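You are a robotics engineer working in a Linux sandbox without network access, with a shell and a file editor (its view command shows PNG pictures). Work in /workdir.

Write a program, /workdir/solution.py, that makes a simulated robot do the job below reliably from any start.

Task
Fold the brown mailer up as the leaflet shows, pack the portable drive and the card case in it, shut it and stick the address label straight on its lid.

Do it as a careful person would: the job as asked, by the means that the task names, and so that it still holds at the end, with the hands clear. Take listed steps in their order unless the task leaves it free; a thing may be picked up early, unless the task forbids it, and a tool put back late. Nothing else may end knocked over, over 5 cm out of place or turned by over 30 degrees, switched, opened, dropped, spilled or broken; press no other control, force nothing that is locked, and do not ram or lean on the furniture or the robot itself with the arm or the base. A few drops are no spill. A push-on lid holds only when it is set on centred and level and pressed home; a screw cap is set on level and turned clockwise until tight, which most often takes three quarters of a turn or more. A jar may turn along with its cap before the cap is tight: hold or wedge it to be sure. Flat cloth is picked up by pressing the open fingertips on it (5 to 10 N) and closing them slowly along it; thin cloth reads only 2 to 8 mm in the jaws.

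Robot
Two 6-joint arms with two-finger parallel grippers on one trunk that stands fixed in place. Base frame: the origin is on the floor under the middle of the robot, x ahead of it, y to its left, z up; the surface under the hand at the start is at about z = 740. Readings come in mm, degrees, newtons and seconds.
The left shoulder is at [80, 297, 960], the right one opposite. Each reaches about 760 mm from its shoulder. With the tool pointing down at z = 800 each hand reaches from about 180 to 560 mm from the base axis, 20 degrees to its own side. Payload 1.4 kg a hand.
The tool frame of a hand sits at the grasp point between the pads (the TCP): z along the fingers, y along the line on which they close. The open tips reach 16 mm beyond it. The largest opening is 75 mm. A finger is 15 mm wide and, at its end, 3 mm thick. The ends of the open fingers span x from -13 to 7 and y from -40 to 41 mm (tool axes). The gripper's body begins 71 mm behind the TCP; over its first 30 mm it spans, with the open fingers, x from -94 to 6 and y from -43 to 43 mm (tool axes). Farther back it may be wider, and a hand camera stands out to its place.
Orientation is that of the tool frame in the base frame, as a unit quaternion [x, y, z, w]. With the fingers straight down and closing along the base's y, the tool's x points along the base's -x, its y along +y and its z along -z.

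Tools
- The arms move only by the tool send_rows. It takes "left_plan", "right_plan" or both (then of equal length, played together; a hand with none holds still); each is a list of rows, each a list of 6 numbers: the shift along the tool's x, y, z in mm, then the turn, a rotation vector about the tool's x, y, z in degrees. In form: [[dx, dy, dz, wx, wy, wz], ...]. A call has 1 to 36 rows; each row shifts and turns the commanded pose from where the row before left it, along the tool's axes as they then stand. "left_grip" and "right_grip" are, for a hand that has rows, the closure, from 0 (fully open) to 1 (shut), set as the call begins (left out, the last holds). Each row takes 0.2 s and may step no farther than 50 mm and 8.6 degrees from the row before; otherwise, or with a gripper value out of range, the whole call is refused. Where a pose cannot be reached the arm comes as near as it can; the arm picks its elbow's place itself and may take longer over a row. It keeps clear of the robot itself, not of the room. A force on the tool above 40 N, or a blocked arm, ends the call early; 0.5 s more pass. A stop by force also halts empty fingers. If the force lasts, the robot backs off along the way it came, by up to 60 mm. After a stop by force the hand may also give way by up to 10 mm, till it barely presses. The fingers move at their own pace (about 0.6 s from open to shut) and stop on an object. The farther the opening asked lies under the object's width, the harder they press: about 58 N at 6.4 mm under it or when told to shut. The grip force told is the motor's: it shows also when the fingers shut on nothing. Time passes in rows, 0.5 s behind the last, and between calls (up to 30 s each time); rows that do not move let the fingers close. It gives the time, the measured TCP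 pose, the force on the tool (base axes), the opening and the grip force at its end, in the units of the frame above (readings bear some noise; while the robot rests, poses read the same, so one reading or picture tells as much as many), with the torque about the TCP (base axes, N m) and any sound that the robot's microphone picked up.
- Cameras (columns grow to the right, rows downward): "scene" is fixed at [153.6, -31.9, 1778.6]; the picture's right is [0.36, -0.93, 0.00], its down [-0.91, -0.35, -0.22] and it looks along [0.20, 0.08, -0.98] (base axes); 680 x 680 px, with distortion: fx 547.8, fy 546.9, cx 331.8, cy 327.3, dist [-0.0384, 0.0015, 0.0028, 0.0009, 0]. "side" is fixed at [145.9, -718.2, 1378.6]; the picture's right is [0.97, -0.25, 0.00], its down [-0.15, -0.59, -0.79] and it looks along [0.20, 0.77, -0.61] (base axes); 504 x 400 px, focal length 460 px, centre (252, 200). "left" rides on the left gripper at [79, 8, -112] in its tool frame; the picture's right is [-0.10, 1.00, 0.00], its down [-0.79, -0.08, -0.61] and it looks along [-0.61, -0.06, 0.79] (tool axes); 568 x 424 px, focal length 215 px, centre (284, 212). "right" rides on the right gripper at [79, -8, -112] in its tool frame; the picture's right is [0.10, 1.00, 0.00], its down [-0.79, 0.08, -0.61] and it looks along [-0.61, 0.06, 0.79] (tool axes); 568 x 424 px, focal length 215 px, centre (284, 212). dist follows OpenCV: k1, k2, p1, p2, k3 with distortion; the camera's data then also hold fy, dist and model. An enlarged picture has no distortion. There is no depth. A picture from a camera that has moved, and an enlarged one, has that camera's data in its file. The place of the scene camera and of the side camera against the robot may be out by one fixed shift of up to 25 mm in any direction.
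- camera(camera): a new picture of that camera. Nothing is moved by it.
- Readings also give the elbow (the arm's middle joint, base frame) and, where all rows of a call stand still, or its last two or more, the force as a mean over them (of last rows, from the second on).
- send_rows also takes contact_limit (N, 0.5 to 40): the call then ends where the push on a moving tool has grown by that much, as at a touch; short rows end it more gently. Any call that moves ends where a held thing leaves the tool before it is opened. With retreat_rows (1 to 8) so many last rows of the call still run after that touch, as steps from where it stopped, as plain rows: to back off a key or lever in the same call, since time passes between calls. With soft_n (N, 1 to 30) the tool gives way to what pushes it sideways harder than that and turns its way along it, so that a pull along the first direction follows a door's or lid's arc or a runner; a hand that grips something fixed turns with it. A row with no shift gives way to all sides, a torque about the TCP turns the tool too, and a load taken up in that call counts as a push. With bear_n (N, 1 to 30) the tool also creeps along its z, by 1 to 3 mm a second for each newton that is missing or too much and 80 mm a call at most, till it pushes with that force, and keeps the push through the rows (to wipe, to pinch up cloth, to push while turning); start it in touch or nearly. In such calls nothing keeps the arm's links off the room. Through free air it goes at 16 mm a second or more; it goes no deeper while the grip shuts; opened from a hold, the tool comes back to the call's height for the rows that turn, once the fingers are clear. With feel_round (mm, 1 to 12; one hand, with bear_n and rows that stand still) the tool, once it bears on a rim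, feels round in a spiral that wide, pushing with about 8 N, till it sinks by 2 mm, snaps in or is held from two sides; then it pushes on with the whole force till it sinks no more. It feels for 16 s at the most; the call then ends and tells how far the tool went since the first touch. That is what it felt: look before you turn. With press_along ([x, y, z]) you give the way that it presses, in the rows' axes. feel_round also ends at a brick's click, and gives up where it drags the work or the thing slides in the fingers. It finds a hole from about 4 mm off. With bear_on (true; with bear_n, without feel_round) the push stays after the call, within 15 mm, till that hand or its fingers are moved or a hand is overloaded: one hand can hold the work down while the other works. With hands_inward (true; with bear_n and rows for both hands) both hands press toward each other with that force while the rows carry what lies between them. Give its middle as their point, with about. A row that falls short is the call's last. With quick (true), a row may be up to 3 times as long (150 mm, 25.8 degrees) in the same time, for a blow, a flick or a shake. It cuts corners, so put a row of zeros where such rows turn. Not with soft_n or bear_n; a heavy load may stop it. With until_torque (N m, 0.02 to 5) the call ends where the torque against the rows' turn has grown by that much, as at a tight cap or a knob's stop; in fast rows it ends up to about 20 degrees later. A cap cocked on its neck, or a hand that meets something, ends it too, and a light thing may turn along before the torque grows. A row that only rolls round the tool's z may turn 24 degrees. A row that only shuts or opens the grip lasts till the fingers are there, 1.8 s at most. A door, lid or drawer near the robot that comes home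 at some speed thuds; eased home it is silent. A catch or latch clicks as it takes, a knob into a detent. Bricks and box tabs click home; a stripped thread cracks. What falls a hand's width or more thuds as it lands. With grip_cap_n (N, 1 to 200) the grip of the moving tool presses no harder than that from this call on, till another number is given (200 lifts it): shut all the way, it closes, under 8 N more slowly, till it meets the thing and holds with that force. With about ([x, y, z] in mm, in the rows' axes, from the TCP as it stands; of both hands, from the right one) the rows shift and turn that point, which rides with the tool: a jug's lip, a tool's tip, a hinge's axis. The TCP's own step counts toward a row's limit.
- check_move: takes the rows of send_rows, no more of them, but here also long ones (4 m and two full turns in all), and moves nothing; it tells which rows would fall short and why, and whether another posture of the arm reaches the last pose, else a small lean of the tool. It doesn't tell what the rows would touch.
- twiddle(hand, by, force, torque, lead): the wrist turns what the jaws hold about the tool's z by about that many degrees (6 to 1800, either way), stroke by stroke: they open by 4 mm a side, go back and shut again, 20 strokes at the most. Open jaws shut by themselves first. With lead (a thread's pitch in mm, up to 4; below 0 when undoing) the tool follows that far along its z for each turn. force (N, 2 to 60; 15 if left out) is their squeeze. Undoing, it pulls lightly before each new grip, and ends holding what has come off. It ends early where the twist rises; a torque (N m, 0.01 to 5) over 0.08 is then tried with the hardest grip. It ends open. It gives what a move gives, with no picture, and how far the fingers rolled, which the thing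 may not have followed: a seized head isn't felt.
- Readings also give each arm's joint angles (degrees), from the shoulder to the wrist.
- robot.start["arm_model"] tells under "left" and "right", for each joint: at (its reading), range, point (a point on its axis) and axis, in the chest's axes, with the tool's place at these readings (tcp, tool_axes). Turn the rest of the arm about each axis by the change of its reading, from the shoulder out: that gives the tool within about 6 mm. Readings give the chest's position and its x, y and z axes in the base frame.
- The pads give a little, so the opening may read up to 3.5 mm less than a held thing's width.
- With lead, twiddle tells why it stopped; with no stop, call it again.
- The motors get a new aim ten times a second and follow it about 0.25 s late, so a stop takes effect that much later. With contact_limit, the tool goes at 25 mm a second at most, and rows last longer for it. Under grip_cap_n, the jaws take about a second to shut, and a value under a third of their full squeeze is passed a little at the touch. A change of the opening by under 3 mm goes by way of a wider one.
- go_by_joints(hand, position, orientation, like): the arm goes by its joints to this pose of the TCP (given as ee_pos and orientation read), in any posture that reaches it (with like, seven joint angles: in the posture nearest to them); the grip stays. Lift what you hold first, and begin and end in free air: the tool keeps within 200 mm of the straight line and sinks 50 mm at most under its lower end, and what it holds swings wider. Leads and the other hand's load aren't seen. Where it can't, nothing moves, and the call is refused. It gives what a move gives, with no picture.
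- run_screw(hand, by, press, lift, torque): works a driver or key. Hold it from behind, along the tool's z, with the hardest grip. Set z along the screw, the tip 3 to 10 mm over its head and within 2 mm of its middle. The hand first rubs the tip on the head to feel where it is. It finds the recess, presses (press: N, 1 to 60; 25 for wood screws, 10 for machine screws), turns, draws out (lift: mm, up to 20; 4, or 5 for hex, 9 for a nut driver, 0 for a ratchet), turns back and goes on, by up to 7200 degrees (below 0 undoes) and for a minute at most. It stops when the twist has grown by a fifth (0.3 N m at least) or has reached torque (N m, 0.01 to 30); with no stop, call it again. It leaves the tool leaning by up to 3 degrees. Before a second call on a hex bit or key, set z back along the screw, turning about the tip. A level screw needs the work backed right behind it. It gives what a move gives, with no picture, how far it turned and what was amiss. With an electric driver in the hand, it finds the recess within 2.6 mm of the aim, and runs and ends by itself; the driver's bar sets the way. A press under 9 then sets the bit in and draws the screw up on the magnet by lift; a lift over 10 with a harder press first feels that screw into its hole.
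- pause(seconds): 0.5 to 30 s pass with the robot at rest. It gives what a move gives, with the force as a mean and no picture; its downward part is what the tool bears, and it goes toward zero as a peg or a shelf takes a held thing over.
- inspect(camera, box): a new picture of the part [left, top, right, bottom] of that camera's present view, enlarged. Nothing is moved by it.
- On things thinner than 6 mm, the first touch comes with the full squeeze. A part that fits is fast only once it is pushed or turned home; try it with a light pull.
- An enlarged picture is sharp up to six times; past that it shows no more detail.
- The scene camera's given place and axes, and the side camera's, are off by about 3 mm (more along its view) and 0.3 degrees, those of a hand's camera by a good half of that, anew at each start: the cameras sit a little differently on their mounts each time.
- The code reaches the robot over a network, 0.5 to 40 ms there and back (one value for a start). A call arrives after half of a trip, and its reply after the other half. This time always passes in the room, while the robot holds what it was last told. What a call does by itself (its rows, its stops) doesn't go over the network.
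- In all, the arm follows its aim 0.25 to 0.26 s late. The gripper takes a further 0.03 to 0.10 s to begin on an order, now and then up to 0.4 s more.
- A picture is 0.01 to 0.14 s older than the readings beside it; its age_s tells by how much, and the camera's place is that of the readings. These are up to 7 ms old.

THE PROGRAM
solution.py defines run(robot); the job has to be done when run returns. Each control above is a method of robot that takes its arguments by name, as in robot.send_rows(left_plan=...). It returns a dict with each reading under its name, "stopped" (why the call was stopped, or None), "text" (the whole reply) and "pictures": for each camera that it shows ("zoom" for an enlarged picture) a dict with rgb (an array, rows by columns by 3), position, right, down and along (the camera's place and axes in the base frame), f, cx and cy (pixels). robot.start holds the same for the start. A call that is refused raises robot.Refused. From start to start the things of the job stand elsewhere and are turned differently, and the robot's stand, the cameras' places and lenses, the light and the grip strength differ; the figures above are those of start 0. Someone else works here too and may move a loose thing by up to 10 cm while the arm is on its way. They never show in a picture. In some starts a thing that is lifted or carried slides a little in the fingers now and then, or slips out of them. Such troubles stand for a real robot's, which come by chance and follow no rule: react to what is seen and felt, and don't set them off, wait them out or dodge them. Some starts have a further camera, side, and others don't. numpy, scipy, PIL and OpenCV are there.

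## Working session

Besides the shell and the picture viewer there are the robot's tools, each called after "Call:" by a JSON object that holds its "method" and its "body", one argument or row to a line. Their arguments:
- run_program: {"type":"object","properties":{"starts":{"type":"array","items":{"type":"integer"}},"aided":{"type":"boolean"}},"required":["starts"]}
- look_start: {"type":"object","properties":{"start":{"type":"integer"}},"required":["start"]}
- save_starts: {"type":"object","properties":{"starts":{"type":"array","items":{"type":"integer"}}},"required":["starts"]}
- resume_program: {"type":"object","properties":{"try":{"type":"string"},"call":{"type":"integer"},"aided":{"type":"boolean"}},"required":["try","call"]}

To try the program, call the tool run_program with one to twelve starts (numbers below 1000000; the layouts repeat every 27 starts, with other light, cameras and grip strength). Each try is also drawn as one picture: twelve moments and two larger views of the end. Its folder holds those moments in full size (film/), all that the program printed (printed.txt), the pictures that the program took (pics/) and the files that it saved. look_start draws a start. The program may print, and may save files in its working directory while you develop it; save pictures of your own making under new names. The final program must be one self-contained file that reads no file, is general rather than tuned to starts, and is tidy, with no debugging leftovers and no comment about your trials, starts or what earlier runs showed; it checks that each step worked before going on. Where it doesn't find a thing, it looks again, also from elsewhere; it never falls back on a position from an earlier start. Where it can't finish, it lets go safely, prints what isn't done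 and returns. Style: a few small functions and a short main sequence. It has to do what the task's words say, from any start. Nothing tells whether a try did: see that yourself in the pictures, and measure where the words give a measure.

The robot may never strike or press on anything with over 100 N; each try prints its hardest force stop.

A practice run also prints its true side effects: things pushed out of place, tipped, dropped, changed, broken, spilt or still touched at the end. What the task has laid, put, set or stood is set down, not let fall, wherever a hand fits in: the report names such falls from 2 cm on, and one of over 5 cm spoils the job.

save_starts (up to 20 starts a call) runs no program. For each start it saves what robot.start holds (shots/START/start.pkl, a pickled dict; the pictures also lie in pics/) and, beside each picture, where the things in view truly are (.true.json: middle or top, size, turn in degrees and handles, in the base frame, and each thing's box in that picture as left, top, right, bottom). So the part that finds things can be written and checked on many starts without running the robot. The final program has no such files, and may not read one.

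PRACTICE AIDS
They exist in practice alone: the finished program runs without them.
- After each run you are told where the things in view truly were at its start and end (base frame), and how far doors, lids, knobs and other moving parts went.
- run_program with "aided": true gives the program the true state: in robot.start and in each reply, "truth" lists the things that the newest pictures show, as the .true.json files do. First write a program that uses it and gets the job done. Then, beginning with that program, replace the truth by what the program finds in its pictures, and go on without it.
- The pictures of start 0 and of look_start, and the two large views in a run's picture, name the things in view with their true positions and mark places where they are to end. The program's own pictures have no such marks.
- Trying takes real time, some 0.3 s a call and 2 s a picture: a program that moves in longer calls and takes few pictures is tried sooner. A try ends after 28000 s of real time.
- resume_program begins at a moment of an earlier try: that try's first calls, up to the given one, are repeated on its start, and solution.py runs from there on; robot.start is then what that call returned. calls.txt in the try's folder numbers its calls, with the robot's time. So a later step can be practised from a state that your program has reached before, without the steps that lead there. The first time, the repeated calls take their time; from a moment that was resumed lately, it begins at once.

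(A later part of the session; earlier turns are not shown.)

```bash
cd /workdir; cp final_090.py solution.py; for s in 159 142; do echo "#### $s"; sed -n '/== 5/,$p' runs/091_start$s/log.txt | cut -c1-190; done
```

```text
#### 159
== 5 packing 756 t=1207 real 1320 cpu 53
  TXT 757 drag/plant head pan, tilt: [-24.4, 67.6]
  TXT 758 drag/plant head pan, tilt: [-24.4, 67.6]
  TXT 759 drag/plant head pan, tilt: [-24.4, 67.6]
  TXT 760 drag/plant head pan, tilt: [-24.4, 67.6]
  TXT 761 drag/plant head pan, tilt: [-24.4, 67.6]
  TXT 762 drag/plant head pan, tilt: [-24.4, 67.6]
  TXT 763 drag/plant head pan, tilt: [-24.4, 67.6]
  TXT 764 drag/plant head pan, tilt: [-24.4, 67.6]
  TXT 765 drag/tow head pan, tilt: [-24.4, 67.6]
  TXT 766 drag/tow head pan, tilt: [-24.4, 67.6]
  TXT 767 drag/tow head pan, tilt: [-24.4, 67.6]
  TXT 768 bring/drag head pan, tilt: [-24.4, 67.6]
  TXT 769 drag/let_up head pan, tilt: [-24.4, 67.6]
  TXT 770 drag/let_up head pan, tilt: [-24.4, 67.6]
  TXT 771 bring/step_aside head pan, tilt: [-24.4, 67.6]
774 look pack/bring q0.93 box 368 -24 -4 err -1 -1 -0 tR=80(seen 71) tL=84(seen 73) feR=90(seen 84) beR=90(seen 99) iL=96(seen 99) 
  TXT 775 pack/put_in head pan, tilt: [-24.4, 67.6]
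  TXT 776 carry/sight head pan, tilt: [-24.4, 67.6]
777 drive 1 0.94 [579.4 188.3   4. ] true ([581.0, 188.0, 749.0], 3.0)
  TXT 778 carry/sight head pan, tilt: [-24.4, 67.6]
779 drive 1 0.93 [580.  188.2   4. ] true ([581.0, 188.0, 749.0], 3.0)
  TXT 780 put_in/carry head pan, tilt: [-24.4, 67.6]
  TXT 781 put_in/carry head pan, tilt: [-24.4, 67.6]
  TXT 782 put_in/carry head pan, tilt: [-24.4, 67.6]
  TXT 783 put_in/carry head pan, tilt: [-24.4, 67.6]
  TXT 784 put_in/carry head pan, tilt: [-24.4, 67.6]
  TXT 785 put_in/carry head pan, tilt: [-24.4, 67.6]
  TXT 786 put_in/carry head pan, tilt: [-24.4, 67.6]
786 gripped l at 195 228 6 8 -28 -4 lag 0 -0 0 F -0 -1 1 w 53.3
  TXT 787 put_in/carry head pan, tilt: [-24.4, 67.6]
  TXT 788 carry/set_down head pan, tilt: [-24.4, 67.6]
  TXT 789 carry/set_down head pan, tilt: [-24.4, 67.6]
  TXT 790 carry/set_down head pan, tilt: [-24.4, 67.6]
  TXT 791 carry/set_down head pan, tilt: [-24.4, 67.6]
  TXT 792 carry/set_down head pan, tilt: [-24.4, 67.6]
  TXT 793 carry/set_down head pan, tilt: [-24.4, 67.6]
  TXT 794 carry/set_down head pan, tilt: [-24.4, 67.6]
  TXT 795 carry/set_down head pan, tilt: [-24.4, 67.6]
795 set l at 4 -27 6 0 -28 -0 lag 0 -1 0 F -0 -1 2 w 59.5
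  TXT 796 carry/set_down head pan, tilt: [-24.4, 67.6]
  TXT 797 pack/inside_box head pan, tilt: [-24.4, 67.6]
798 drive in box 0.95 [371.9 -50.   -5.2] true ([371.0, -52.0, 752.0], -5.0)
  TXT 799 pack/put_in head pan, tilt: [-24.4, 67.6]
  TXT 800 carry/sight head pan, tilt: [-24.4, 67.6]
801 card case 1 0.94 [561.3 261.7  -2. ] true ([562.0, 262.0, 748.0], 179.0)
  TXT 802 carry/sight head pan, tilt: [-24.4, 67.6]
803 card case 1 0.94 [563.3 262.5   0. ] true ([562.0, 262.0, 748.0], 179.0)
  TXT 804 put_in/carry head pan, tilt: [-24.4, 67.6]
  TXT 805 put_in/carry head pan, tilt: [-24.4, 67.6]
  TXT 806 put_in/carry head pan, tilt: [-24.4, 67.6]
  TXT 807 put_in/carry head pan, tilt: [-24.4, 67.6]
  TXT 808 put_in/carry head pan, tilt: [-24.4, 67.6]
  TXT 809 put_in/carry head pan, tilt: [-24.4, 67.6]
  TXT 810 put_in/carry head pan, tilt: [-24.4, 67.6]
810 gripped l at 174 300 5 4 -28 -2 lag -1 0 1 F -0 -1 0 w 45.6
  TXT 811 put_in/carry head pan, tilt: [-24.4, 67.6]
  TXT 812 carry/set_down head pan, tilt: [-24.4, 67.6]
  TXT 813 carry/set_down head pan, tilt: [-24.4, 67.6]
  TXT 814 carry/set_down head pan, tilt: [-24.4, 67.6]
  TXT 815 carry/set_down head pan, tilt: [-24.4, 67.6]
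  TXT 816 carry/set_down head pan, tilt: [-24.4, 67.6]
  TXT 817 carry/set_down head pan, tilt: [-24.4, 67.6]
  TXT 818 carry/set_down head pan, tilt: [-24.4, 67.6]
  TXT 819 carry/set_down head pan, tilt: [-24.4, 67.6]
  TXT 820 carry/set_down head pan, tilt: [-24.4, 67.6]
820 set l at 4 37 4 -0 -28 0 lag -0 -2 -1 F -2 -0 2 w 52.3
  TXT 821 carry/set_down head pan, tilt: [-24.4, 67.6]
  TXT 822 pack/inside_box head pan, tilt: [-24.4, 67.6]
823 card case in box 0.76 [378.1  10.8  -4.2] true ([373.0, 11.0, 751.0], 175.0)
  TXT 824 pack/step_aside head pan, tilt: [-24.4, 67.6]
827 look pack q0.93 box 368 -24 -4 err -1 -1 -0 tR=80(seen 71) feR=90(seen 84) beR=90(seen 99) beL=90 tL=84(seen 73) iL=96(seen 99) 
== 6 folding the lid's flap and wings 827 t=1288 real 1390 cpu 56
  TXT 828 drag/plant head pan, tilt: [-24.4, 67.6]
  TXT 829 drag/plant head pan, tilt: [-24.4, 67.6]
  TXT 830 drag/plant head pan, tilt: [-24.4, 67.6]
  TXT 831 drag/plant head pan, tilt: [-24.4, 67.6]
  TXT 832 drag/plant head pan, tilt: [-24.4, 67.6]
  TXT 833 drag/plant head pan, tilt: [-24.4, 67.6]
  TXT 834 drag/plant head pan, tilt: [-24.4, 67.6]
  TXT 835 drag/plant head pan, tilt: [-24.4, 67.6]
  TXT 836 drag/tow head pan, tilt: [-24.4, 67.6]
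  TXT 837 drag/tow head pan, tilt: [-24.4, 67.6]
  TXT 838 bring/drag head pan, tilt: [-24.4, 67.6]
  TXT 839 drag/let_up head pan, tilt: [-24.4, 67.6]
  TXT 840 drag/let_up head pan, tilt: [-24.4, 67.6]
  TXT 841 bring/step_aside head pan, tilt: [-24.4, 67.6]
844 look bend_flap/bring q0.92 box 360 -23 -3 err -1 -1 -1 tR=80(seen 71) tL=84(seen 73) feR=90(seen 85) iL=96(seen 99) beR=90(seen 99) 
  TXT 845 drag/plant head pan, tilt: [-24.4, 67.6]
  TXT 846 drag/plant head pan, tilt: [-24.4, 67.6]
  TXT 847 drag/plant head pan, tilt: [-24.4, 67.6]
  TXT 848 drag/plant head pan, tilt: [-24.4, 67.6]
  TXT 849 drag/plant head pan, tilt: [-24.4, 67.6]
  TXT 850 drag/plant head pan, tilt: [-24.4, 67.6]
  TXT 851 drag/plant head pan, tilt: [-24.4, 67.6]
  TXT 852 drag/plant head pan, tilt: [-24.4, 67.6]
  TXT 853 drag/plant head pan, tilt: [-24.4, 67.6]
  TXT 854 drag/tow head pan, tilt: [-24.4, 67.6]
  TXT 855 drag/tow head pan, tilt: [-24.4, 67.6]
  TXT 856 bring/drag head pan, tilt: [-24.4, 67.6]
  TXT 857 drag/let_up head pan, tilt: [-24.4, 67.6]
  TXT 858 drag/let_up head pan, tilt: [-24.4, 67.6]
  TXT 859 bring/step_aside head pan, tilt: [-24.4, 67.6]
862 look bend_flap/bring q0.93 box 359 -22 -2 err -0 -0 -0 tR=80(seen 71) tL=84(seen 72) feR=90(seen 85) iL=96(seen 99) beR=90(seen 99) 
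  TXT 863 drag/plant head pan, tilt: [-24.4, 67.6]
  TXT 864 drag/plant head pan, tilt: [-24.4, 67.6]
  TXT 865 drag/plant head pan, tilt: [-24.4, 67.6]
  TXT 866 drag/plant head pan, tilt: [-24.4, 67.6]
  TXT 867 drag/plant head pan, tilt: [-24.4, 67.6]
  TXT 868 drag/plant head pan, tilt: [-24.4, 67.6]
  TXT 869 drag/plant head pan, tilt: [-24.4, 67.6]
  TXT 870 drag/plant head pan, tilt: [-24.4, 67.6]
  TXT 871 drag/plant head pan, tilt: [-24.4, 67.6]
  TXT 872 drag/tow head pan, tilt: [-24.4, 67.6]
  TXT 873 drag/tow head pan, tilt: [-24.4, 67.6]
  TXT 874 bring/drag head pan, tilt: [-24.4, 67.6]
  TXT 875 drag/let_up head pan, tilt: [-24.4, 67.6]
  TXT 876 drag/let_up head pan, tilt: [-24.4, 67.6]
  TXT 877 bring/step_aside head pan, tilt: [-24.4, 67.6]
880 look bend_flap/bring q0.92 box 353 -22 -0 err -1 -1 -0 tL=84(seen 72) tR=80(seen 71) feR=90(seen 85) iL=96(seen 99) 
  TXT 881 bend_flap/pin_load head pan, tilt: [-24.4, 67.6]
  TXT 882 hold_down/plant head pan, tilt: [-24.4, 67.6]
  TXT 883 hold_down/plant head pan, tilt: [-24.4, 67.6]
  TXT 884 hold_down/plant head pan, tilt: [-24.4, 67.6]
  TXT 885 hold_down/plant head pan, tilt: [-24.4, 67.6]
  TXT 886 hold_down/plant head pan, tilt: [-24.4, 67.6]
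888 look pin_load/hold_down q0.90 box 353 -23 -0 err -1 -2 -0 feR=90(seen 85) tR=80(seen 71) beR=90(seen 100) iL=96(seen 99) tL=84(seen 71) 
  TXT 889 fold_lid/bend_flap head pan, tilt: [-24.4, 67.6]
  TXT 890 fold_lid/bend_flap head pan, tilt: [-24.4, 67.6]
  TXT 891 fold_lid/bend_flap head pan, tilt: [-24.4, 67.6]
891 pinched l at 84 53 213 -87 5 42 lag -1 -2 -3 F -0 1 0 w 1.9
  TXT 892 fold_lid/bend_flap head pan, tilt: [-24.4, 67.6]
  TXT 893 fold_lid/bend_flap head pan, tilt: [-24.4, 67.6]
  TXT 894 fold_lid/bend_flap head pan, tilt: [-24.4, 67.6]
  TXT 895 fold_lid/bend_flap head pan, tilt: [-24.4, 67.6]
  TXT 896 fold_lid/bend_flap head pan, tilt: [-24.4, 67.6]
  TXT 897 leave_load/let_up head pan, tilt: [-24.4, 67.6]
  TXT 898 leave_load/let_up head pan, tilt: [-24.4, 67.6]
  TXT 899 bend_flap/leave_load head pan, tilt: [-24.4, 67.6]
  TXT 900 fold_lid/step_aside head pan, tilt: [-24.4, 67.6]
903 look fold_lid q0.95 box 355 -22 -1 err 0 -0 -0 tR=80(seen 71) tL=84(seen 71) feR=90(seen 85) iL=96(seen 99) beR=90(seen 99) 
  TXT 904 crimp_wing/pin_load head pan, tilt: [-24.4, 67.6]
  TXT 905 hold_down/plant head pan, tilt: [-24.4, 67.6]
  TXT 906 hold_down/plant head pan, tilt: [-24.4, 67.6]
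  TXT 907 hold_down/plant head pan, tilt: [-24.4, 67.6]
  TXT 908 hold_down/plant head pan, tilt: [-24.4, 67.6]
  TXT 909 hold_down/plant head pan, tilt: [-24.4, 67.6]
911 look pin_load/hold_down q0.95 box 355 -24 -1 err 0 -2 -0 feR=90(seen 85) tR=80(seen 71) beR=90(seen 99) iL=96(seen 99) tL=84(seen 71) 
  TXT 912 fold_lid/crimp_wing head pan, tilt: [-24.4, 67.6]
  TXT 913 fold_lid/crimp_wing head pan, tilt: [-24.4, 67.6]
  TXT 914 fold_lid/crimp_wing head pan, tilt: [-24.4, 67.6]
  TXT 915 fold_lid/crimp_wing head pan, tilt: [-24.4, 67.6]
  TXT 916 fold_lid/crimp_wing head pan, tilt: [-24.4, 67.6]
  TXT 917 fold_lid/crimp_wing head pan, tilt: [-24.4, 67.6]
  TXT 918 crimp_wing/dwell head pan, tilt: [-24.4, 67.6]
  TXT 919 fold_lid/crimp_wing head pan, tilt: [-24.4, 67.6]
  TXT 920 fold_lid/crimp_wing head pan, tilt: [-24.4, 67.6]
  TXT 921 leave_load/let_up head pan, tilt: [-24.4, 67.6]
  TXT 922 leave_load/let_up head pan, tilt: [-24.4, 67.6]
  TXT 923 crimp_wing/leave_load head pan, tilt: [-24.4, 67.6]
  TXT 924 fold_lid/step_aside head pan, tilt: [-24.4, 67.6]
927 look fold_lid q0.95 box 355 -22 -1 err -1 0 -0 tL=84(seen 70) tR=80(seen 72) wL=101 feR=90(seen 84) iL=96(seen 99) beR=90(seen 100) 
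  TXT 928 crimp_wing/pin_load head pan, tilt: [-24.4, 67.6]
  TXT 929 hold_down/plant head pan, tilt: [-24.4, 67.6]
  TXT 930 hold_down/plant head pan, tilt: [-24.4, 67.6]
  TXT 931 hold_down/plant head pan, tilt: [-24.4, 67.6]
  TXT 932 hold_down/plant head pan, tilt: [-24.4, 67.6]
  TXT 933 hold_down/plant head pan, tilt: [-24.4, 67.6]
  TXT 934 hold_down/plant head pan, tilt: [-24.4, 67.6]
  TXT 935 hold_down/plant head pan, tilt: [-24.4, 67.6]
  TXT 936 hold_down/plant head pan, tilt: [-24.4, 67.6]
938 look pin_load/hold_down q0.93 box 355 -22 -1 err -1 0 -0 iL=96(seen 99) tL=84(seen 70) feR=90(seen 84) 
  TXT 939 fold_lid/crimp_wing head pan, tilt: [-24.4, 67.6]
  TXT 940 fold_lid/crimp_wing head pan, tilt: [-24.4, 67.6]
  TXT 941 fold_lid/crimp_wing head pan, tilt: [-24.4, 67.6]
  TXT 942 fold_lid/crimp_wing head pan, tilt: [-24.4, 67.6]
  TXT 943 fold_lid/crimp_wing head pan, tilt: [-24.4, 67.6]
  TXT 944 fold_lid/crimp_wing head pan, tilt: [-24.4, 67.6]
  TXT 945 crimp_wing/dwell head pan, tilt: [-24.4, 67.6]
  TXT 946 fold_lid/crimp_wing head pan, tilt: [-24.4, 67.6]
  TXT 947 fold_lid/crimp_wing head pan, tilt: [-24.4, 67.6]
  TXT 948 leave_load/let_up head pan, tilt: [-24.4, 67.6]
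  TXT 949 leave_load/let_up head pan, tilt: [-24.4, 67.6]
  TXT 950 crimp_wing/leave_load head pan, tilt: [-24.4, 67.6]
  TXT 951 fold_lid/step_aside head pan, tilt: [-24.4, 67.6]
954 look fold_lid q0.90 box 355 -22 -1 err -1 0 -0 tR=79(seen 72) tL=83(seen 71) wR=102 feR=90(seen 84) feL=90(seen 85) iL=96(seen 100) beR=90(seen 101) 
== 7 shutting the lid 954 t=1492 real 1598 cpu 66
  TXT 955 tuck_lid/back_stop head pan, tilt: [-24.4, 67.6]
  TXT 956 tuck_lid/back_stop head pan, tilt: [-24.4, 67.6]
  TXT 957 tuck_lid/back_stop head pan, tilt: [-24.4, 67.6]
  TXT 958 tuck_lid/back_stop head pan, tilt: [-24.4, 67.6]
  TXT 959 tuck_lid/back_stop head pan, tilt: [-24.4, 67.6]
  TXT 960 tuck_lid/back_stop head pan, tilt: [-24.4, 67.6]
  TXT 961 tuck_lid/back_stop head pan, tilt: [-24.4, 67.6]
  TXT 962 tuck_lid/back_stop head pan, tilt: [-24.4, 67.6]
964 look tuck_lid/back_stop q0.92 box 355 -22 -1 err -1 -0 -0 back=88 beR=90(seen 101) tR=79(seen 71) feR=90(seen 84) beL=90(seen 83) iL=96(seen 100) 
  TXT 965 shut/tuck_lid head pan, tilt: [-24.4, 67.6]
  TXT 966 shut/tuck_lid head pan, tilt: [-24.4, 67.6]
  TXT 967 shut/tuck_lid head pan, tilt: [-24.4, 67.6]
967 (75, np.float64(55.54218142092776), 30) l at 20 -24 193 -85 8 58 lag -1 3 -3 F 2 0 2 w 45.7
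  TXT 968 shut/tuck_lid head pan, tilt: [-24.4, 67.6]
968 (58, np.float64(59.54218142092776), 30) l at -11 -23 167 -85 7 53 lag -4 4 -4 F -1 1 1 w 45.8
  TXT 969 shut/tuck_lid head pan, tilt: [-24.4, 67.6]
969 (47, np.float64(64.54218142092776), 30) l at -27 -22 144 -86 7 50 lag -2 4 -4 F 2 -1 2 w 45.8
  TXT 970 shut/tuck_lid head pan, tilt: [-24.4, 67.6]
970 (41, 88, 30) l at -25 -18 123 -91 -2 47 lag 7 5 -2 F -1 -0 2 w 45.8
  TXT 971 shut/tuck_lid head pan, tilt: [-24.4, 67.6]
971 (36, 104, 30) l at -16 -19 114 -93 -6 46 lag 15 4 -1 F -4 1 2 w 45.8
  TXT 972 shut/tuck_lid head pan, tilt: [-24.4, 67.6]
972 (29, 106, 30) l at -17 -19 103 -95 -12 45 lag 15 3 3 F -2 -0 2 w 45.8
  TXT 973 shut/tuck_lid head pan, tilt: [-24.4, 67.6]
973 (22, 106, 30) l at -20 -20 94 -98 -18 44 lag 14 3 5 F -3 -1 2 w 45.8
  TXT 974 shut/tuck_lid head pan, tilt: [-24.4, 67.6]
974 (14, 100, 28) l at -27 -21 84 -100 -23 42 lag 8 3 1 F -2 0 3 w 46.0
  TXT 975 shut/tuck_lid head pan, tilt: [-24.4, 67.6]
975 (8, 88, 16) l at -33 -26 81 -96 -14 41 lag -8 7 -8 F 0 2 2 w 46.0
  TXT 976 shut/tuck_lid head pan, tilt: [-24.4, 67.6]
976 (3, 86, 6) l at -35 -26 74 -93 -6 40 lag -4 6 -5 F 1 -1 2 w 45.9
  TXT 977 shut/tuck_lid head pan, tilt: [-24.4, 67.6]
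977 (-3, 86, -4) l at -37 -27 74 -91 0 39 lag -1 7 -9 F -4 5 14 w 45.6
  TXT 978 tuck_lid/dwell head pan, tilt: [-24.4, 67.6]
  TXT 979 shut/tuck_lid head pan, tilt: [-24.4, 67.6]
  TXT 980 shut/tuck_lid head pan, tilt: [-24.4, 67.6]
  TXT 981 tuck_lid/let_up head pan, tilt: [-24.4, 67.6]
  TXT 982 tuck_lid/let_up head pan, tilt: [-24.4, 67.6]
  TXT 983 shut/tuck_lid head pan, tilt: [-24.4, 67.6]
  TXT 984 shut/step_aside head pan, tilt: [-24.4, 67.6]
987 look shut q0.95 box 358 -23 -3 err 0 -0 -1 tR=78(seen 70) tL=83(seen 70) feR=90(seen 85) feL=90(seen 84) wR=101(seen 88) beR=90(seen 102) wL=101(seen 89) 
  TXT 988 shut/dab head pan, tilt: [-24.4, 67.6]
  TXT 989 shut/dab head pan, tilt: [-24.4, 67.6]
  TXT 990 shut/dab head pan, tilt: [-24.4, 67.6]
  TXT 991 shut/dab head pan, tilt: [-24.4, 67.6]
  TXT 992 shut/dab head pan, tilt: [-24.4, 67.6]
  TXT 993 shut/dab head pan, tilt: [-24.4, 67.6]
  TXT 994 shut/dab head pan, tilt: [-24.4, 67.6]
  TXT 995 shut/dab head pan, tilt: [-24.4, 67.6]
  TXT 996 shut/dwell head pan, tilt: [-24.4, 67.6]
  TXT 997 shut/let_up head pan, tilt: [-24.4, 67.6]
  TXT 998 shut/let_up head pan, tilt: [-24.4, 67.6]
  TXT 999 shut/step_aside head pan, tilt: [-24.4, 67.6]
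1002 look shut q0.94 box 360 -25 -2 err -0 -0 0 tR=78(seen 70) tL=83(seen 69) feR=90(seen 84) wR=101(seen 90) feL=90(seen 84) beR=90(seen 101) wL=101(seen 90) 
== 8 laying the label on the lid 1002 t=1582 real 1689 cpu 69
  TXT 1003 bring/push head pan, tilt: [-24.4, 67.6]
  TXT 1004 bring/push head pan, tilt: [-24.4, 67.6]
1004 pushed l at 57 -14 47 13 -28 -7 lag 5 2 -1 F -3 3 0 w 74.7
  TXT 1005 bring/push head pan, tilt: [-24.4, 67.6]
  TXT 1006 bring/step_aside head pan, tilt: [-24.4, 67.6]
1009 look stick_label/bring q0.88 box 488 -25 11 err -0 0 0 tL=83(seen 69) tR=78(seen 70) feR=90(seen 82) wL=101(seen 90) wR=101(seen 90) 
  TXT 1010 stick_label/take_label head pan, tilt: [-24.4, 67.6]
1011 label -1 0.93 [ 341.3 -540.    29. ] true ([342.0, -538.0, 815.0], -62.0)
  TXT 1012 stick_label/take_label head pan, tilt: [-24.4, 67.6]
  TXT 1013 stick_label/take_label head pan, tilt: [-24.4, 67.6]
  TXT 1014 stick_label/take_label head pan, tilt: [-24.4, 67.6]
  TXT 1015 stick_label/take_label head pan, tilt: [-24.4, 67.6]
  TXT 1016 stick_label/take_label head pan, tilt: [-24.4, 67.6]
1017 label left on feeder -0.17 [ 354.8 -541.2   51. ] true ([306.0, -560.0, 864.0], -63.0)
  TXT 1018 stick_label/lay_label head pan, tilt: [-24.4, 67.6]
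  TXT 1019 stick_label/lay_label head pan, tilt: [-24.4, 67.6]
  TXT 1020 stick_label/lay_label head pan, tilt: [-24.4, 67.6]
  TXT 1021 stick_label/lay_label head pan, tilt: [-24.4, 67.6]
1021 laid r at -23 18 85 91 -58 1 lag -7 2 -16 F -2 1 6 w 0.2
  TXT 1022 lay_label/dab head pan, tilt: [-24.4, 67.6]
  TXT 1023 lay_label/dab head pan, tilt: [-24.4, 67.6]
  TXT 1024 lay_label/dab head pan, tilt: [-24.4, 67.6]
  TXT 1025 lay_label/dab head pan, tilt: [-24.4, 67.6]
  TXT 1026 lay_label/dab head pan, tilt: [-24.4, 67.6]
  TXT 1027 lay_label/dab head pan, tilt: [-24.4, 67.6]
  TXT 1028 lay_label/dab head pan, tilt: [-24.4, 67.6]
  TXT 1029 lay_label/dab head pan, tilt: [-24.4, 67.6]
  TXT 1030 lay_label/dab head pan, tilt: [-24.4, 67.6]
  TXT 1031 lay_label/dab head pan, tilt: [-24.4, 67.6]
  TXT 1032 lay_label/dab head pan, tilt: [-24.4, 67.6]
  TXT 1033 lay_label/dab head pan, tilt: [-24.4, 67.6]
  TXT 1034 lay_label/dab head pan, tilt: [-24.4, 67.6]
  TXT 1035 stick_label/lay_label head pan, tilt: [-24.4, 67.6]
  TXT 1036 stick_label/lay_label head pan, tilt: [-24.4, 67.6]
  TXT 1037 stick_label/lay_label head pan, tilt: [-24.4, 67.6]
  TXT 1038 lay_label/let_up head pan, tilt: [-24.4, 67.6]
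  TXT 1039 lay_label/let_up head pan, tilt: [-24.4, 67.6]
== 9 pressing the label on 1039 t=1649 real 1780 cpu 70
  TXT 1040 press_label/dab head pan, tilt: [-24.4, 67.6]
  TXT 1041 press_label/dab head pan, tilt: [-24.4, 67.6]
  TXT 1042 press_label/dab head pan, tilt: [-24.4, 67.6]
  TXT 1043 press_label/dab head pan, tilt: [-24.4, 67.6]
  TXT 1044 press_label/dab head pan, tilt: [-24.4, 67.6]
  TXT 1045 press_label/dab head pan, tilt: [-24.4, 67.6]
  TXT 1046 press_label/dab head pan, tilt: [-24.4, 67.6]
  TXT 1047 press_label/dab head pan, tilt: [-24.4, 67.6]
  TXT 1048 press_label/dab head pan, tilt: [-24.4, 67.6]
  TXT 1049 press_label/dab head pan, tilt: [-24.4, 67.6]
  TXT 1050 press_label/dab head pan, tilt: [-24.4, 67.6]
  TXT 1051 press_label/dab head pan, tilt: [-24.4, 67.6]
  TXT 1052 press_label/dab head pan, tilt: [-24.4, 67.6]
  TXT 1053 press_label/dab head pan, tilt: [-24.4, 67.6]
  TXT 1054 press_label/dab head pan, tilt: [-24.4, 67.6]
  TXT 1055 press_label/dab head pan, tilt: [-24.4, 67.6]
  TXT 1056 press_label/dab head pan, tilt: [-24.4, 67.6]
  TXT 1057 press_label/dab head pan, tilt: [-24.4, 67.6]
  TXT 1058 press_label/dab head pan, tilt: [-24.4, 67.6]
  TXT 1059 press_label/dab head pan, tilt: [-24.4, 67.6]
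  TXT 1060 press_label/let_up head pan, tilt: [-24.4, 67.6]
  TXT 1061 press_label/let_up head pan, tilt: [-24.4, 67.6]
  TXT 1062 press_label/step_aside head pan, tilt: [-24.4, 67.6]
1065 look press_label q0.89 box 490 -24 10 err -1 -0 -1 tL=83(seen 69) beL=90(seen 86) wL=101(seen 90) feL=90(seen 84) lid=83 back=91 tR=78(seen 70) feR=90(seen 83) wR=101(seen 90) 
1067 label on lid 0.76 [ 7.3 -1.9 -2. ] true ([496.0, -45.0, 812.0], -82.0)
>> done: calls 1067 t=1691 real 1833 cpu 71
#### 142
== 5 packing 803 t=1193 real 1284 cpu 52
820 look pack/bring q0.95 box 371 -23 -1 err 0 -4 0 tL=91(seen 73) tR=82(seen 71) feL=90(seen 85) iL=89(seen 99) feR=90(seen 85) iR=98(seen 102) beL=90(seen 85) 
823 drive 1 0.93 [569.2 333.3   2. ] true ([568.0, 335.0, 749.0], 2.0)
825 drive 1 0.93 [569.8 333.3   2. ] true ([568.0, 335.0, 749.0], 2.0)
832 gripped l at 193 359 4 3 -28 -1 lag 1 -0 3 F 1 -0 1 w 53.5
  TXT 833 put_in/carry stopped in row 20 (left hand): the held thing left the tool; the commanded pose is now the measured one
>> Backing off, as stopped in row 20 (left hand): the held thing left the tool; the commanded pose is now the measured one.
834 stuck  box 371 -23 -1 err 0 -4 0  
841 drive in box -0.42 [339.4 -88.8 -17.8] true ([353.0, 224.0, 749.0], -1.0)
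843 drive in box -0.35 [345.2 -61.3  43.2] true ([353.0, 224.0, 749.0], -1.0)
847 look pack/inside_box q0.95 box 371 -23 -1 err 0 -4 0 tR=82(seen 71) feR=90(seen 85) iR=98(seen 102) tL=91(seen 73) feL=90(seen 85) iL=89(seen 99) beL=90(seen 85) 
849 drive scene 0.93 [352.7 220.    0. ] true ([353.0, 224.0, 749.0], -1.0)
852 drive 1 0.94 [352.7 222.7  -1. ] true ([353.0, 224.0, 749.0], -1.0)
854 drive 1 0.93 [353.3 223.4   0. ] true ([353.0, 224.0, 749.0], -1.0)
861 gripped l at -22 245 5 1 -28 -0 lag 1 1 1 F -1 -1 -0 w 53.5
871 set l at 3 -29 6 -0 -28 -0 lag 1 1 -1 F -1 1 2 w 59.5
874 drive in box 0.95 [374.  -52.3  -0.8] true ([372.0, -49.0, 752.0], -2.0)
877 card case 1 0.95 [564.6 259.    0. ] true ([563.0, 261.0, 748.0], -1.0)
879 card case 1 0.94 [563.8 259.1   0. ] true ([563.0, 261.0, 748.0], -1.0)
886 gripped l at 188 284 5 1 -28 -0 lag 1 0 1 F 0 0 0 w 45.5
895 set l at 3 37 7 -0 -28 0 lag 1 -2 -1 F -0 1 1 w 52.6
898 card case in box 0.85 [375.5  12.8  -0.8] true ([375.0, 15.0, 751.0], -1.0)
902 look pack q0.95 box 371 -23 -1 err 0 -4 0 tR=82(seen 72) feR=90(seen 85) iR=98(seen 102) tL=91(seen 73) feL=90(seen 85) iL=89(seen 99) beL=90(seen 84) 
== 6 folding the lid's flap and wings 902 t=1304 real 1380 cpu 57
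918 look bend_flap/bring q0.95 box 367 -21 1 err -0 -4 -0 tL=91(seen 73) tR=82(seen 71) feL=90(seen 85) iL=89(seen 99) feR=90(seen 85) beL=90(seen 85) iR=98(seen 102) 
934 look bend_flap/bring q0.95 box 364 -20 2 err -1 -3 1 tL=91(seen 72) tR=82(seen 72) feL=90(seen 85) iL=89(seen 99) feR=90(seen 85) beL=90(seen 85) iR=98(seen 102) 
955 look bend_flap/bring q0.94 box 352 -19 5 err -0 -4 1 tL=90(seen 72) tR=82(seen 71) feL=90(seen 85) iL=89(seen 99) beL=90(seen 85) feR=90(seen 84) iR=98(seen 102) 
965 look pin_load/hold_down q0.91 box 352 -19 5 err -0 -4 1 front=84 feR=90(seen 84) iR=98(seen 102) tR=82(seen 71) iL=89(seen 99) feL=90(seen 85) tL=90(seen 71) 
968 pinched l at 79 52 210 -88 4 42 lag 1 -0 -0 F 2 1 2 w 2.1
980 look fold_lid q0.93 box 354 -19 3 err -1 -3 0 tL=90(seen 71) tR=82(seen 72) feR=90(seen 84) feL=90(seen 85) iL=89(seen 99) iR=98(seen 102) beL=90(seen 85) 
991 look pin_load/hold_down q0.90 box 355 -20 3 err -0 -4 0 iR=98(seen 102) feR=90(seen 84) tR=82(seen 72) iL=89(seen 99) feL=90(seen 85) tL=90(seen 71) 
1007 look fold_lid q0.93 box 354 -19 3 err -1 -3 0 tL=90(seen 70) wL=100 tR=81(seen 71) feL=90(seen 85) iL=89(seen 99) feR=90(seen 84) beL=90(seen 85) iR=98(seen 102) 
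1017 look pin_load/hold_down q0.89 box 355 -20 3 err -0 -4 0 iL=89(seen 99) feL=90(seen 85) tL=90(seen 70) beL=90(seen 85) back=87 iR=98(seen 102) feR=90(seen 84) 
1033 look fold_lid q0.90 box 355 -19 3 err -0 -3 0 wL=100(seen 105) tL=90(seen 70) tR=81(seen 72) wR=101 feR=90(seen 84) feL=90(seen 85) iL=89(seen 99) beL=90(seen 85) iR=99(seen 102) 
== 7 shutting the lid 1033 t=1509 real 1586 cpu 66
1045 look tuck_lid/back_stop q0.92 box 355 -20 3 err -0 -4 0 back=91 iR=99(seen 102) tR=81(seen 71) feR=90(seen 85) beL=90(seen 84) iL=89(seen 99) 
1048 (75, np.float64(58.92946546596384), 30) l at 17 -22 191 -84 8 57 lag -0 1 -3 F 2 -1 2 w 46.3
1049 (58, np.float64(62.92946546596384), 30) l at -13 -23 165 -86 8 53 lag -3 4 -4 F 3 -1 2 w 46.3
1050 (47, np.float64(67.92946546596383), 30) l at -30 -22 142 -86 6 50 lag -1 4 -4 F 2 0 2 w 46.3
1051 (41, 88, 30) l at -28 -18 124 -90 -2 47 lag 7 4 -4 F 1 -1 2 w 46.4
1052 (36, 104, 30) l at -19 -19 114 -92 -6 46 lag 14 4 -2 F -5 1 3 w 46.4
1053 (29, 106, 30) l at -21 -19 104 -95 -12 45 lag 15 3 1 F -3 -2 2 w 46.4
1054 (22, 106, 30) l at -24 -19 94 -98 -18 43 lag 14 3 3 F -4 1 4 w 46.4
1055 (14, 100, 28) l at -30 -20 85 -99 -22 42 lag 8 3 -1 F -3 0 3 w 46.2
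1056 (8, 88, 16) l at -37 -25 82 -96 -13 42 lag -6 6 -10 F -1 1 3 w 45.8
1057 (3, 86, 6) l at -38 -25 76 -93 -6 40 lag -3 6 -7 F -1 1 4 w 45.7
1058 (-3, 86, -4) l at -39 -26 75 -90 1 39 lag 0 7 -11 F -3 8 19 w 45.3
1068 look shut q0.95 box 360 -20 3 err -0 -3 0 tL=90(seen 69) tR=80(seen 70) feR=90(seen 84) feL=90(seen 85) wR=100(seen 88) wL=100(seen 89) iR=99(seen 102) iL=90(seen 99) beL=90(seen 84) 
1081 look shut q0.95 box 360 -21 3 err -0 -3 0 tL=90(seen 69) tR=80(seen 70) feR=90(seen 85) feL=90(seen 85) wL=100(seen 90) iL=90(seen 100) wR=100(seen 90) iR=99(seen 102) beL=90(seen 84) 
== 8 laying the label on the lid 1081 t=1600 real 1679 cpu 69
1083 pushed l at 57 -20 48 9 -29 -5 lag 4 -1 -2 F -2 2 1 w 75.2
1088 look stick_label/bring q0.90 box 491 -19 12 err -0 -3 -0 tL=90(seen 69) beL=90(seen 84) tR=80(seen 70) wL=100(seen 90) iL=90(seen 100) feR=90(seen 85) feL=90(seen 85) wR=100(seen 90) 
1090 label -1 0.87 [ 417.3 -416.7  -13. ] true ([419.0, -412.0, 815.0], -104.0)
1096 label left on feeder 0.04 [ 432.8 -432.2  -19. ] true ([379.0, -403.0, 871.0], -104.0)
1099 laid r at -25 18 81 71 -57 37 lag -4 2 -9 F -1 1 4 w 0.3
== 9 pressing the label on 1117 t=1666 real 1775 cpu 71
1142 look press_label q0.91 box 490 -20 12 err -0 -3 -0 tL=90(seen 69) beL=90(seen 84) wL=100(seen 90) iL=90(seen 100) feL=90(seen 85) lid=83 flap=94 tR=80(seen 70) feR=90(seen 85) wR=100(se
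1144 label on lid 0.74 [2. 2. 0.] true ([493.0, -35.0, 813.0], -79.0)
>> done: calls 1144 t=1708 real 1821 cpu 72
```

```bash
cd /workdir && for s in 158; do echo "#### $s"; sed -n '/== 1/,/== 2/p;/== 5/,$p' runs/091_start$s/log.txt | cut -c1-190; done
```

```text
#### 158
== 1 making room 40 t=47 real 67 cpu 6
40 card case goal 23.00 [560. 307.   0.] true ([442.0, 268.0, 748.0], -168.0)
42 card case 1 0.96 [440.7 268.5  12. ] true ([442.0, 268.0, 748.0], -168.0)
44 card case 1 0.96 [440.6 267.2  12. ] true ([442.0, 268.0, 748.0], -168.0)
51 gripped l at 99 426 6 9 -28 -5 lag 1 -0 0 F -1 1 0 w 45.3
  TXT 52 set_aside/carry stopped in row 10 (left hand): the held thing left the tool; the commanded pose is now the measured one
>> Backing off, as stopped in row 10 (left hand): the held thing left the tool; the commanded pose is now the measured one.
53 stuck  box 362 -163 3 err -1 -2 -0  
57 drive goal 25.50 [570. 297.   0.] true ([282.0, 264.0, 749.0], 84.0)
59 drive 1 0.94 [281.9 264.6  84. ] true ([282.0, 264.0, 749.0], 84.0)
61 drive 1 0.94 [281.9 265.8  84. ] true ([282.0, 264.0, 749.0], 84.0)
68 gripped l at -58 432 5 81 -4 -28 lag -0 0 1 F 1 0 0 w 53.5
73 set l at 230 450 15 -3 -28 1 lag 1 -1 -1 F -2 -0 -0 w 59.6
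76 drive 1 0.34 [594.  295.7  -3. ] true ([577.0, 296.0, 761.0], 0.0)
78 drive scene 0.83 [578.6 298.  -10. ] true ([577.0, 296.0, 761.0], 0.0)
80 drive 1 0.89 [614.  256.1   3. ] true ([620.0, 253.0, 749.0], 3.0)
82 drive 1 0.95 [621.4 243.5   2. ] true ([625.0, 243.0, 749.0], 1.0)
84 drive 1 0.93 [622.  240.2   2. ] true ([625.0, 243.0, 749.0], 1.0)
84 card case goal 19.73 [560. 307.   0.] true ([524.0, 294.0, 748.0], 180.0)
86 card case 1 0.74 [521.2 293.9   0. ] true ([524.0, 294.0, 748.0], 180.0)
88 card case 1 0.95 [520.5 294.5   2. ] true ([524.0, 294.0, 748.0], 180.0)
95 gripped l at 180 448 6 -1 -28 1 lag 1 1 0 F -1 -0 0 w 45.3
104 set l at 219 460 2 -3 -28 2 lag 2 -1 -0 F 1 -0 0 w 52.6
107 card case 1 0.96 [561.3 307.1   0. ] true ([564.0, 307.0, 748.0], 178.0)
109 card case 1 0.95 [560.6 307.8  -1. ] true ([564.0, 307.0, 748.0], 178.0)
113 look clear_bench q0.98 box 362 -163 3 err -1 -2 -0  
== 2 raising the front and back walls 113 t=128 real 139 cpu 11
== 5 packing 776 t=1185 real 1269 cpu 51
795 look pack/bring q0.92 box 367 -21 -3 err -0 -2 0 tL=84(seen 72) tR=80(seen 72) feL=90(seen 84) iL=95(seen 100) beL=90(seen 84) iR=99(seen 105) 
798 drive 1 0.94 [622.  243.5   2. ] true ([625.0, 243.0, 749.0], 1.0)
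800 drive 1 0.93 [622.  242.9   2. ] true ([625.0, 243.0, 749.0], 1.0)
807 gripped l at 242 275 5 5 -36 -3 lag 1 0 1 F -2 0 1 w 53.9
815 set l at 3 -28 10 -0 -36 -0 lag 1 0 -1 F -0 1 -0 w 60.4
818 drive in box 0.95 [374.7 -49.8  -2.6] true ([375.0, -51.0, 752.0], -3.0)
821 card case 1 0.96 [561.9 305.7  -1. ] true ([564.0, 307.0, 748.0], 178.0)
823 card case 1 0.95 [561.2 305.1  -1. ] true ([564.0, 307.0, 748.0], 178.0)
830 gripped l at 180 334 7 1 -28 -1 lag -1 1 -1 F 1 0 -1 w 45.2
  TXT 831 put_in/carry stopped in row 14 (left hand): the held thing left the tool; the commanded pose is now the measured one
>> Backing off, as stopped in row 14 (left hand): the held thing left the tool; the commanded pose is now the measured one.
832 stuck  box 367 -21 -3 err -0 -2 0  
839 card case in box -0.36 [336.4   3.2   0.4] true ([453.0, 260.0, 748.0], 178.0)
841 card case in box -0.32 [338.3  62.7  18.4] true ([453.0, 260.0, 748.0], 178.0)
845 look pack/inside_box q0.89 box 367 -21 -3 err -0 -2 0 tL=84(seen 73) feL=90(seen 84) iL=95(seen 100) beL=90(seen 84) tR=80(seen 72) iR=99(seen 105) 
847 card case scene 0.95 [452.  257.3  -2. ] true ([453.0, 260.0, 748.0], 178.0)
850 card case 1 0.96 [451.9 258.7  -2. ] true ([453.0, 260.0, 748.0], 178.0)
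852 card case 1 0.95 [452.5 258.6  -3. ] true ([453.0, 260.0, 748.0], 178.0)
859 gripped l at 74 283 6 -0 -28 0 lag -1 1 -0 F -0 -0 3 w 45.1
868 set l at 3 36 7 -0 -28 0 lag 1 -1 -0 F -0 -1 0 w 52.4
871 card case in box 0.92 [371.   13.8  -2.7] true ([370.0, 14.0, 751.0], 178.0)
875 look pack q0.93 box 367 -21 -3 err -0 -2 0 tR=80(seen 72) iR=99(seen 105) beL=90(seen 83) tL=84(seen 72) iL=95(seen 100) feL=90(seen 83) 
== 6 folding the lid's flap and wings 875 t=1299 real 1361 cpu 55
885 look pin_load/hold_down q0.92 box 367 -22 -3 err 0 -3 0 iR=99(seen 105) tR=80(seen 72) iL=95(seen 100) feL=90(seen 83) tL=84(seen 72) 
888 pinched l at 82 51 209 -88 6 42 lag 1 0 1 F 1 1 2 w 1.9
900 look fold_lid q0.94 box 367 -21 -3 err -0 -2 0 tL=84(seen 72) tR=80(seen 71) feL=90(seen 83) iL=95(seen 99) iR=99(seen 105) 
910 look pin_load/hold_down q0.92 box 368 -21 -2 err -0 -3 1 iR=99(seen 105) tR=80(seen 71) iL=95(seen 99) feL=90(seen 83) tL=84(seen 71) 
926 look fold_lid q0.95 box 366 -19 -1 err -1 -2 -0 wL=16 tL=84(seen 71) tR=80(seen 71) feL=90(seen 83) iL=96(seen 99) beL=90(seen 82) iR=100(seen 105) 
937 look pin_load/hold_down q0.95 box 378 -17 3 err -1 -3 -0 iR=100(seen 105) tR=80(seen 72) back=91 feL=90(seen 83) iL=96(seen 99) tL=84(seen 71) 
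>> Backing off, as the mailer has been moved.
938 stuck  box 378 -17 3 err -1 -3 -0  
946 look fold_lid q0.96 box 377 -18 2 err -0 -2 0 tL=84(seen 71) tR=80(seen 71) feL=90(seen 83) iL=96(seen 99) iR=100(seen 105) beL=90(seen 82) 
957 look pin_load/hold_down q0.94 box 388 -15 6 err -1 -3 -1 iR=100(seen 105) tR=80(seen 71) feL=90(seen 83) iL=96(seen 99) tL=84(seen 70) 
>> Backing off, as the mailer has been moved.
958 stuck  box 388 -15 6 err -1 -3 -1  
966 look fold_lid q0.95 box 387 -15 6 err -0 -2 -0 tL=84(seen 70) tR=80(seen 71) iL=96(seen 99) feL=90(seen 83) beL=90(seen 83) iR=100(seen 105) 
  TXT 967 drag/plant stopped in row 13 (left hand): the force on the tool passed its limit at 40 N (the readings are from after the stop); the commanded pose is now the measured one
>> Backing off, as stopped in row 13 (left hand): the force on the tool passed its limit at 40 N (the readings are from after the stop); the commanded pose is now the measured one.
968 stuck  box 387 -15 6 err -5 70 -3 lid=3 
976 look crimp_wing/bring q0.93 box 391 -87 9 err -0 -1 0 tR=80(seen 71) feR=90(seen 85) iR=100(seen 105) flap=65 
996 look crimp_wing/bring q0.93 box 402 -191 15 err -0 -1 -0 tR=80(seen 71) feR=90(seen 85) iR=100(seen 105) tL=83(seen 69) 
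  TXT 997 drag/plant left hand out of reach, approached as far as the arm can: row 12 (row 12: the arm would meet the other arm; short by 25.0 mm and 4.0 degrees)
>> Backing off, as a hand fell short of its aim.
998 stuck  box 402 -191 15 err -0 -1 -0  
  TXT 999 withdraw/withdraw the left forearm leant on something, up to 6 N
1006 look crimp_wing/bring q0.92 box 401 -191 15 err -1 -1 -0 tL=83(seen 69) tR=80(seen 71) feR=90(seen 84) beL=90(seen 84) feL=90(seen 85) 
1025 look crimp_wing/bring q0.94 box 373 -74 6 err -1 -1 0 tR=80(seen 71) feR=90(seen 85) iR=100(seen 105) tL=83(seen 68) 
1026 end  box 373 -74 6 err -1 -1 0  
>> Not done: folding the lid's flap and wings the mailer cannot be slid to where there is room call 1026 real 1573
```

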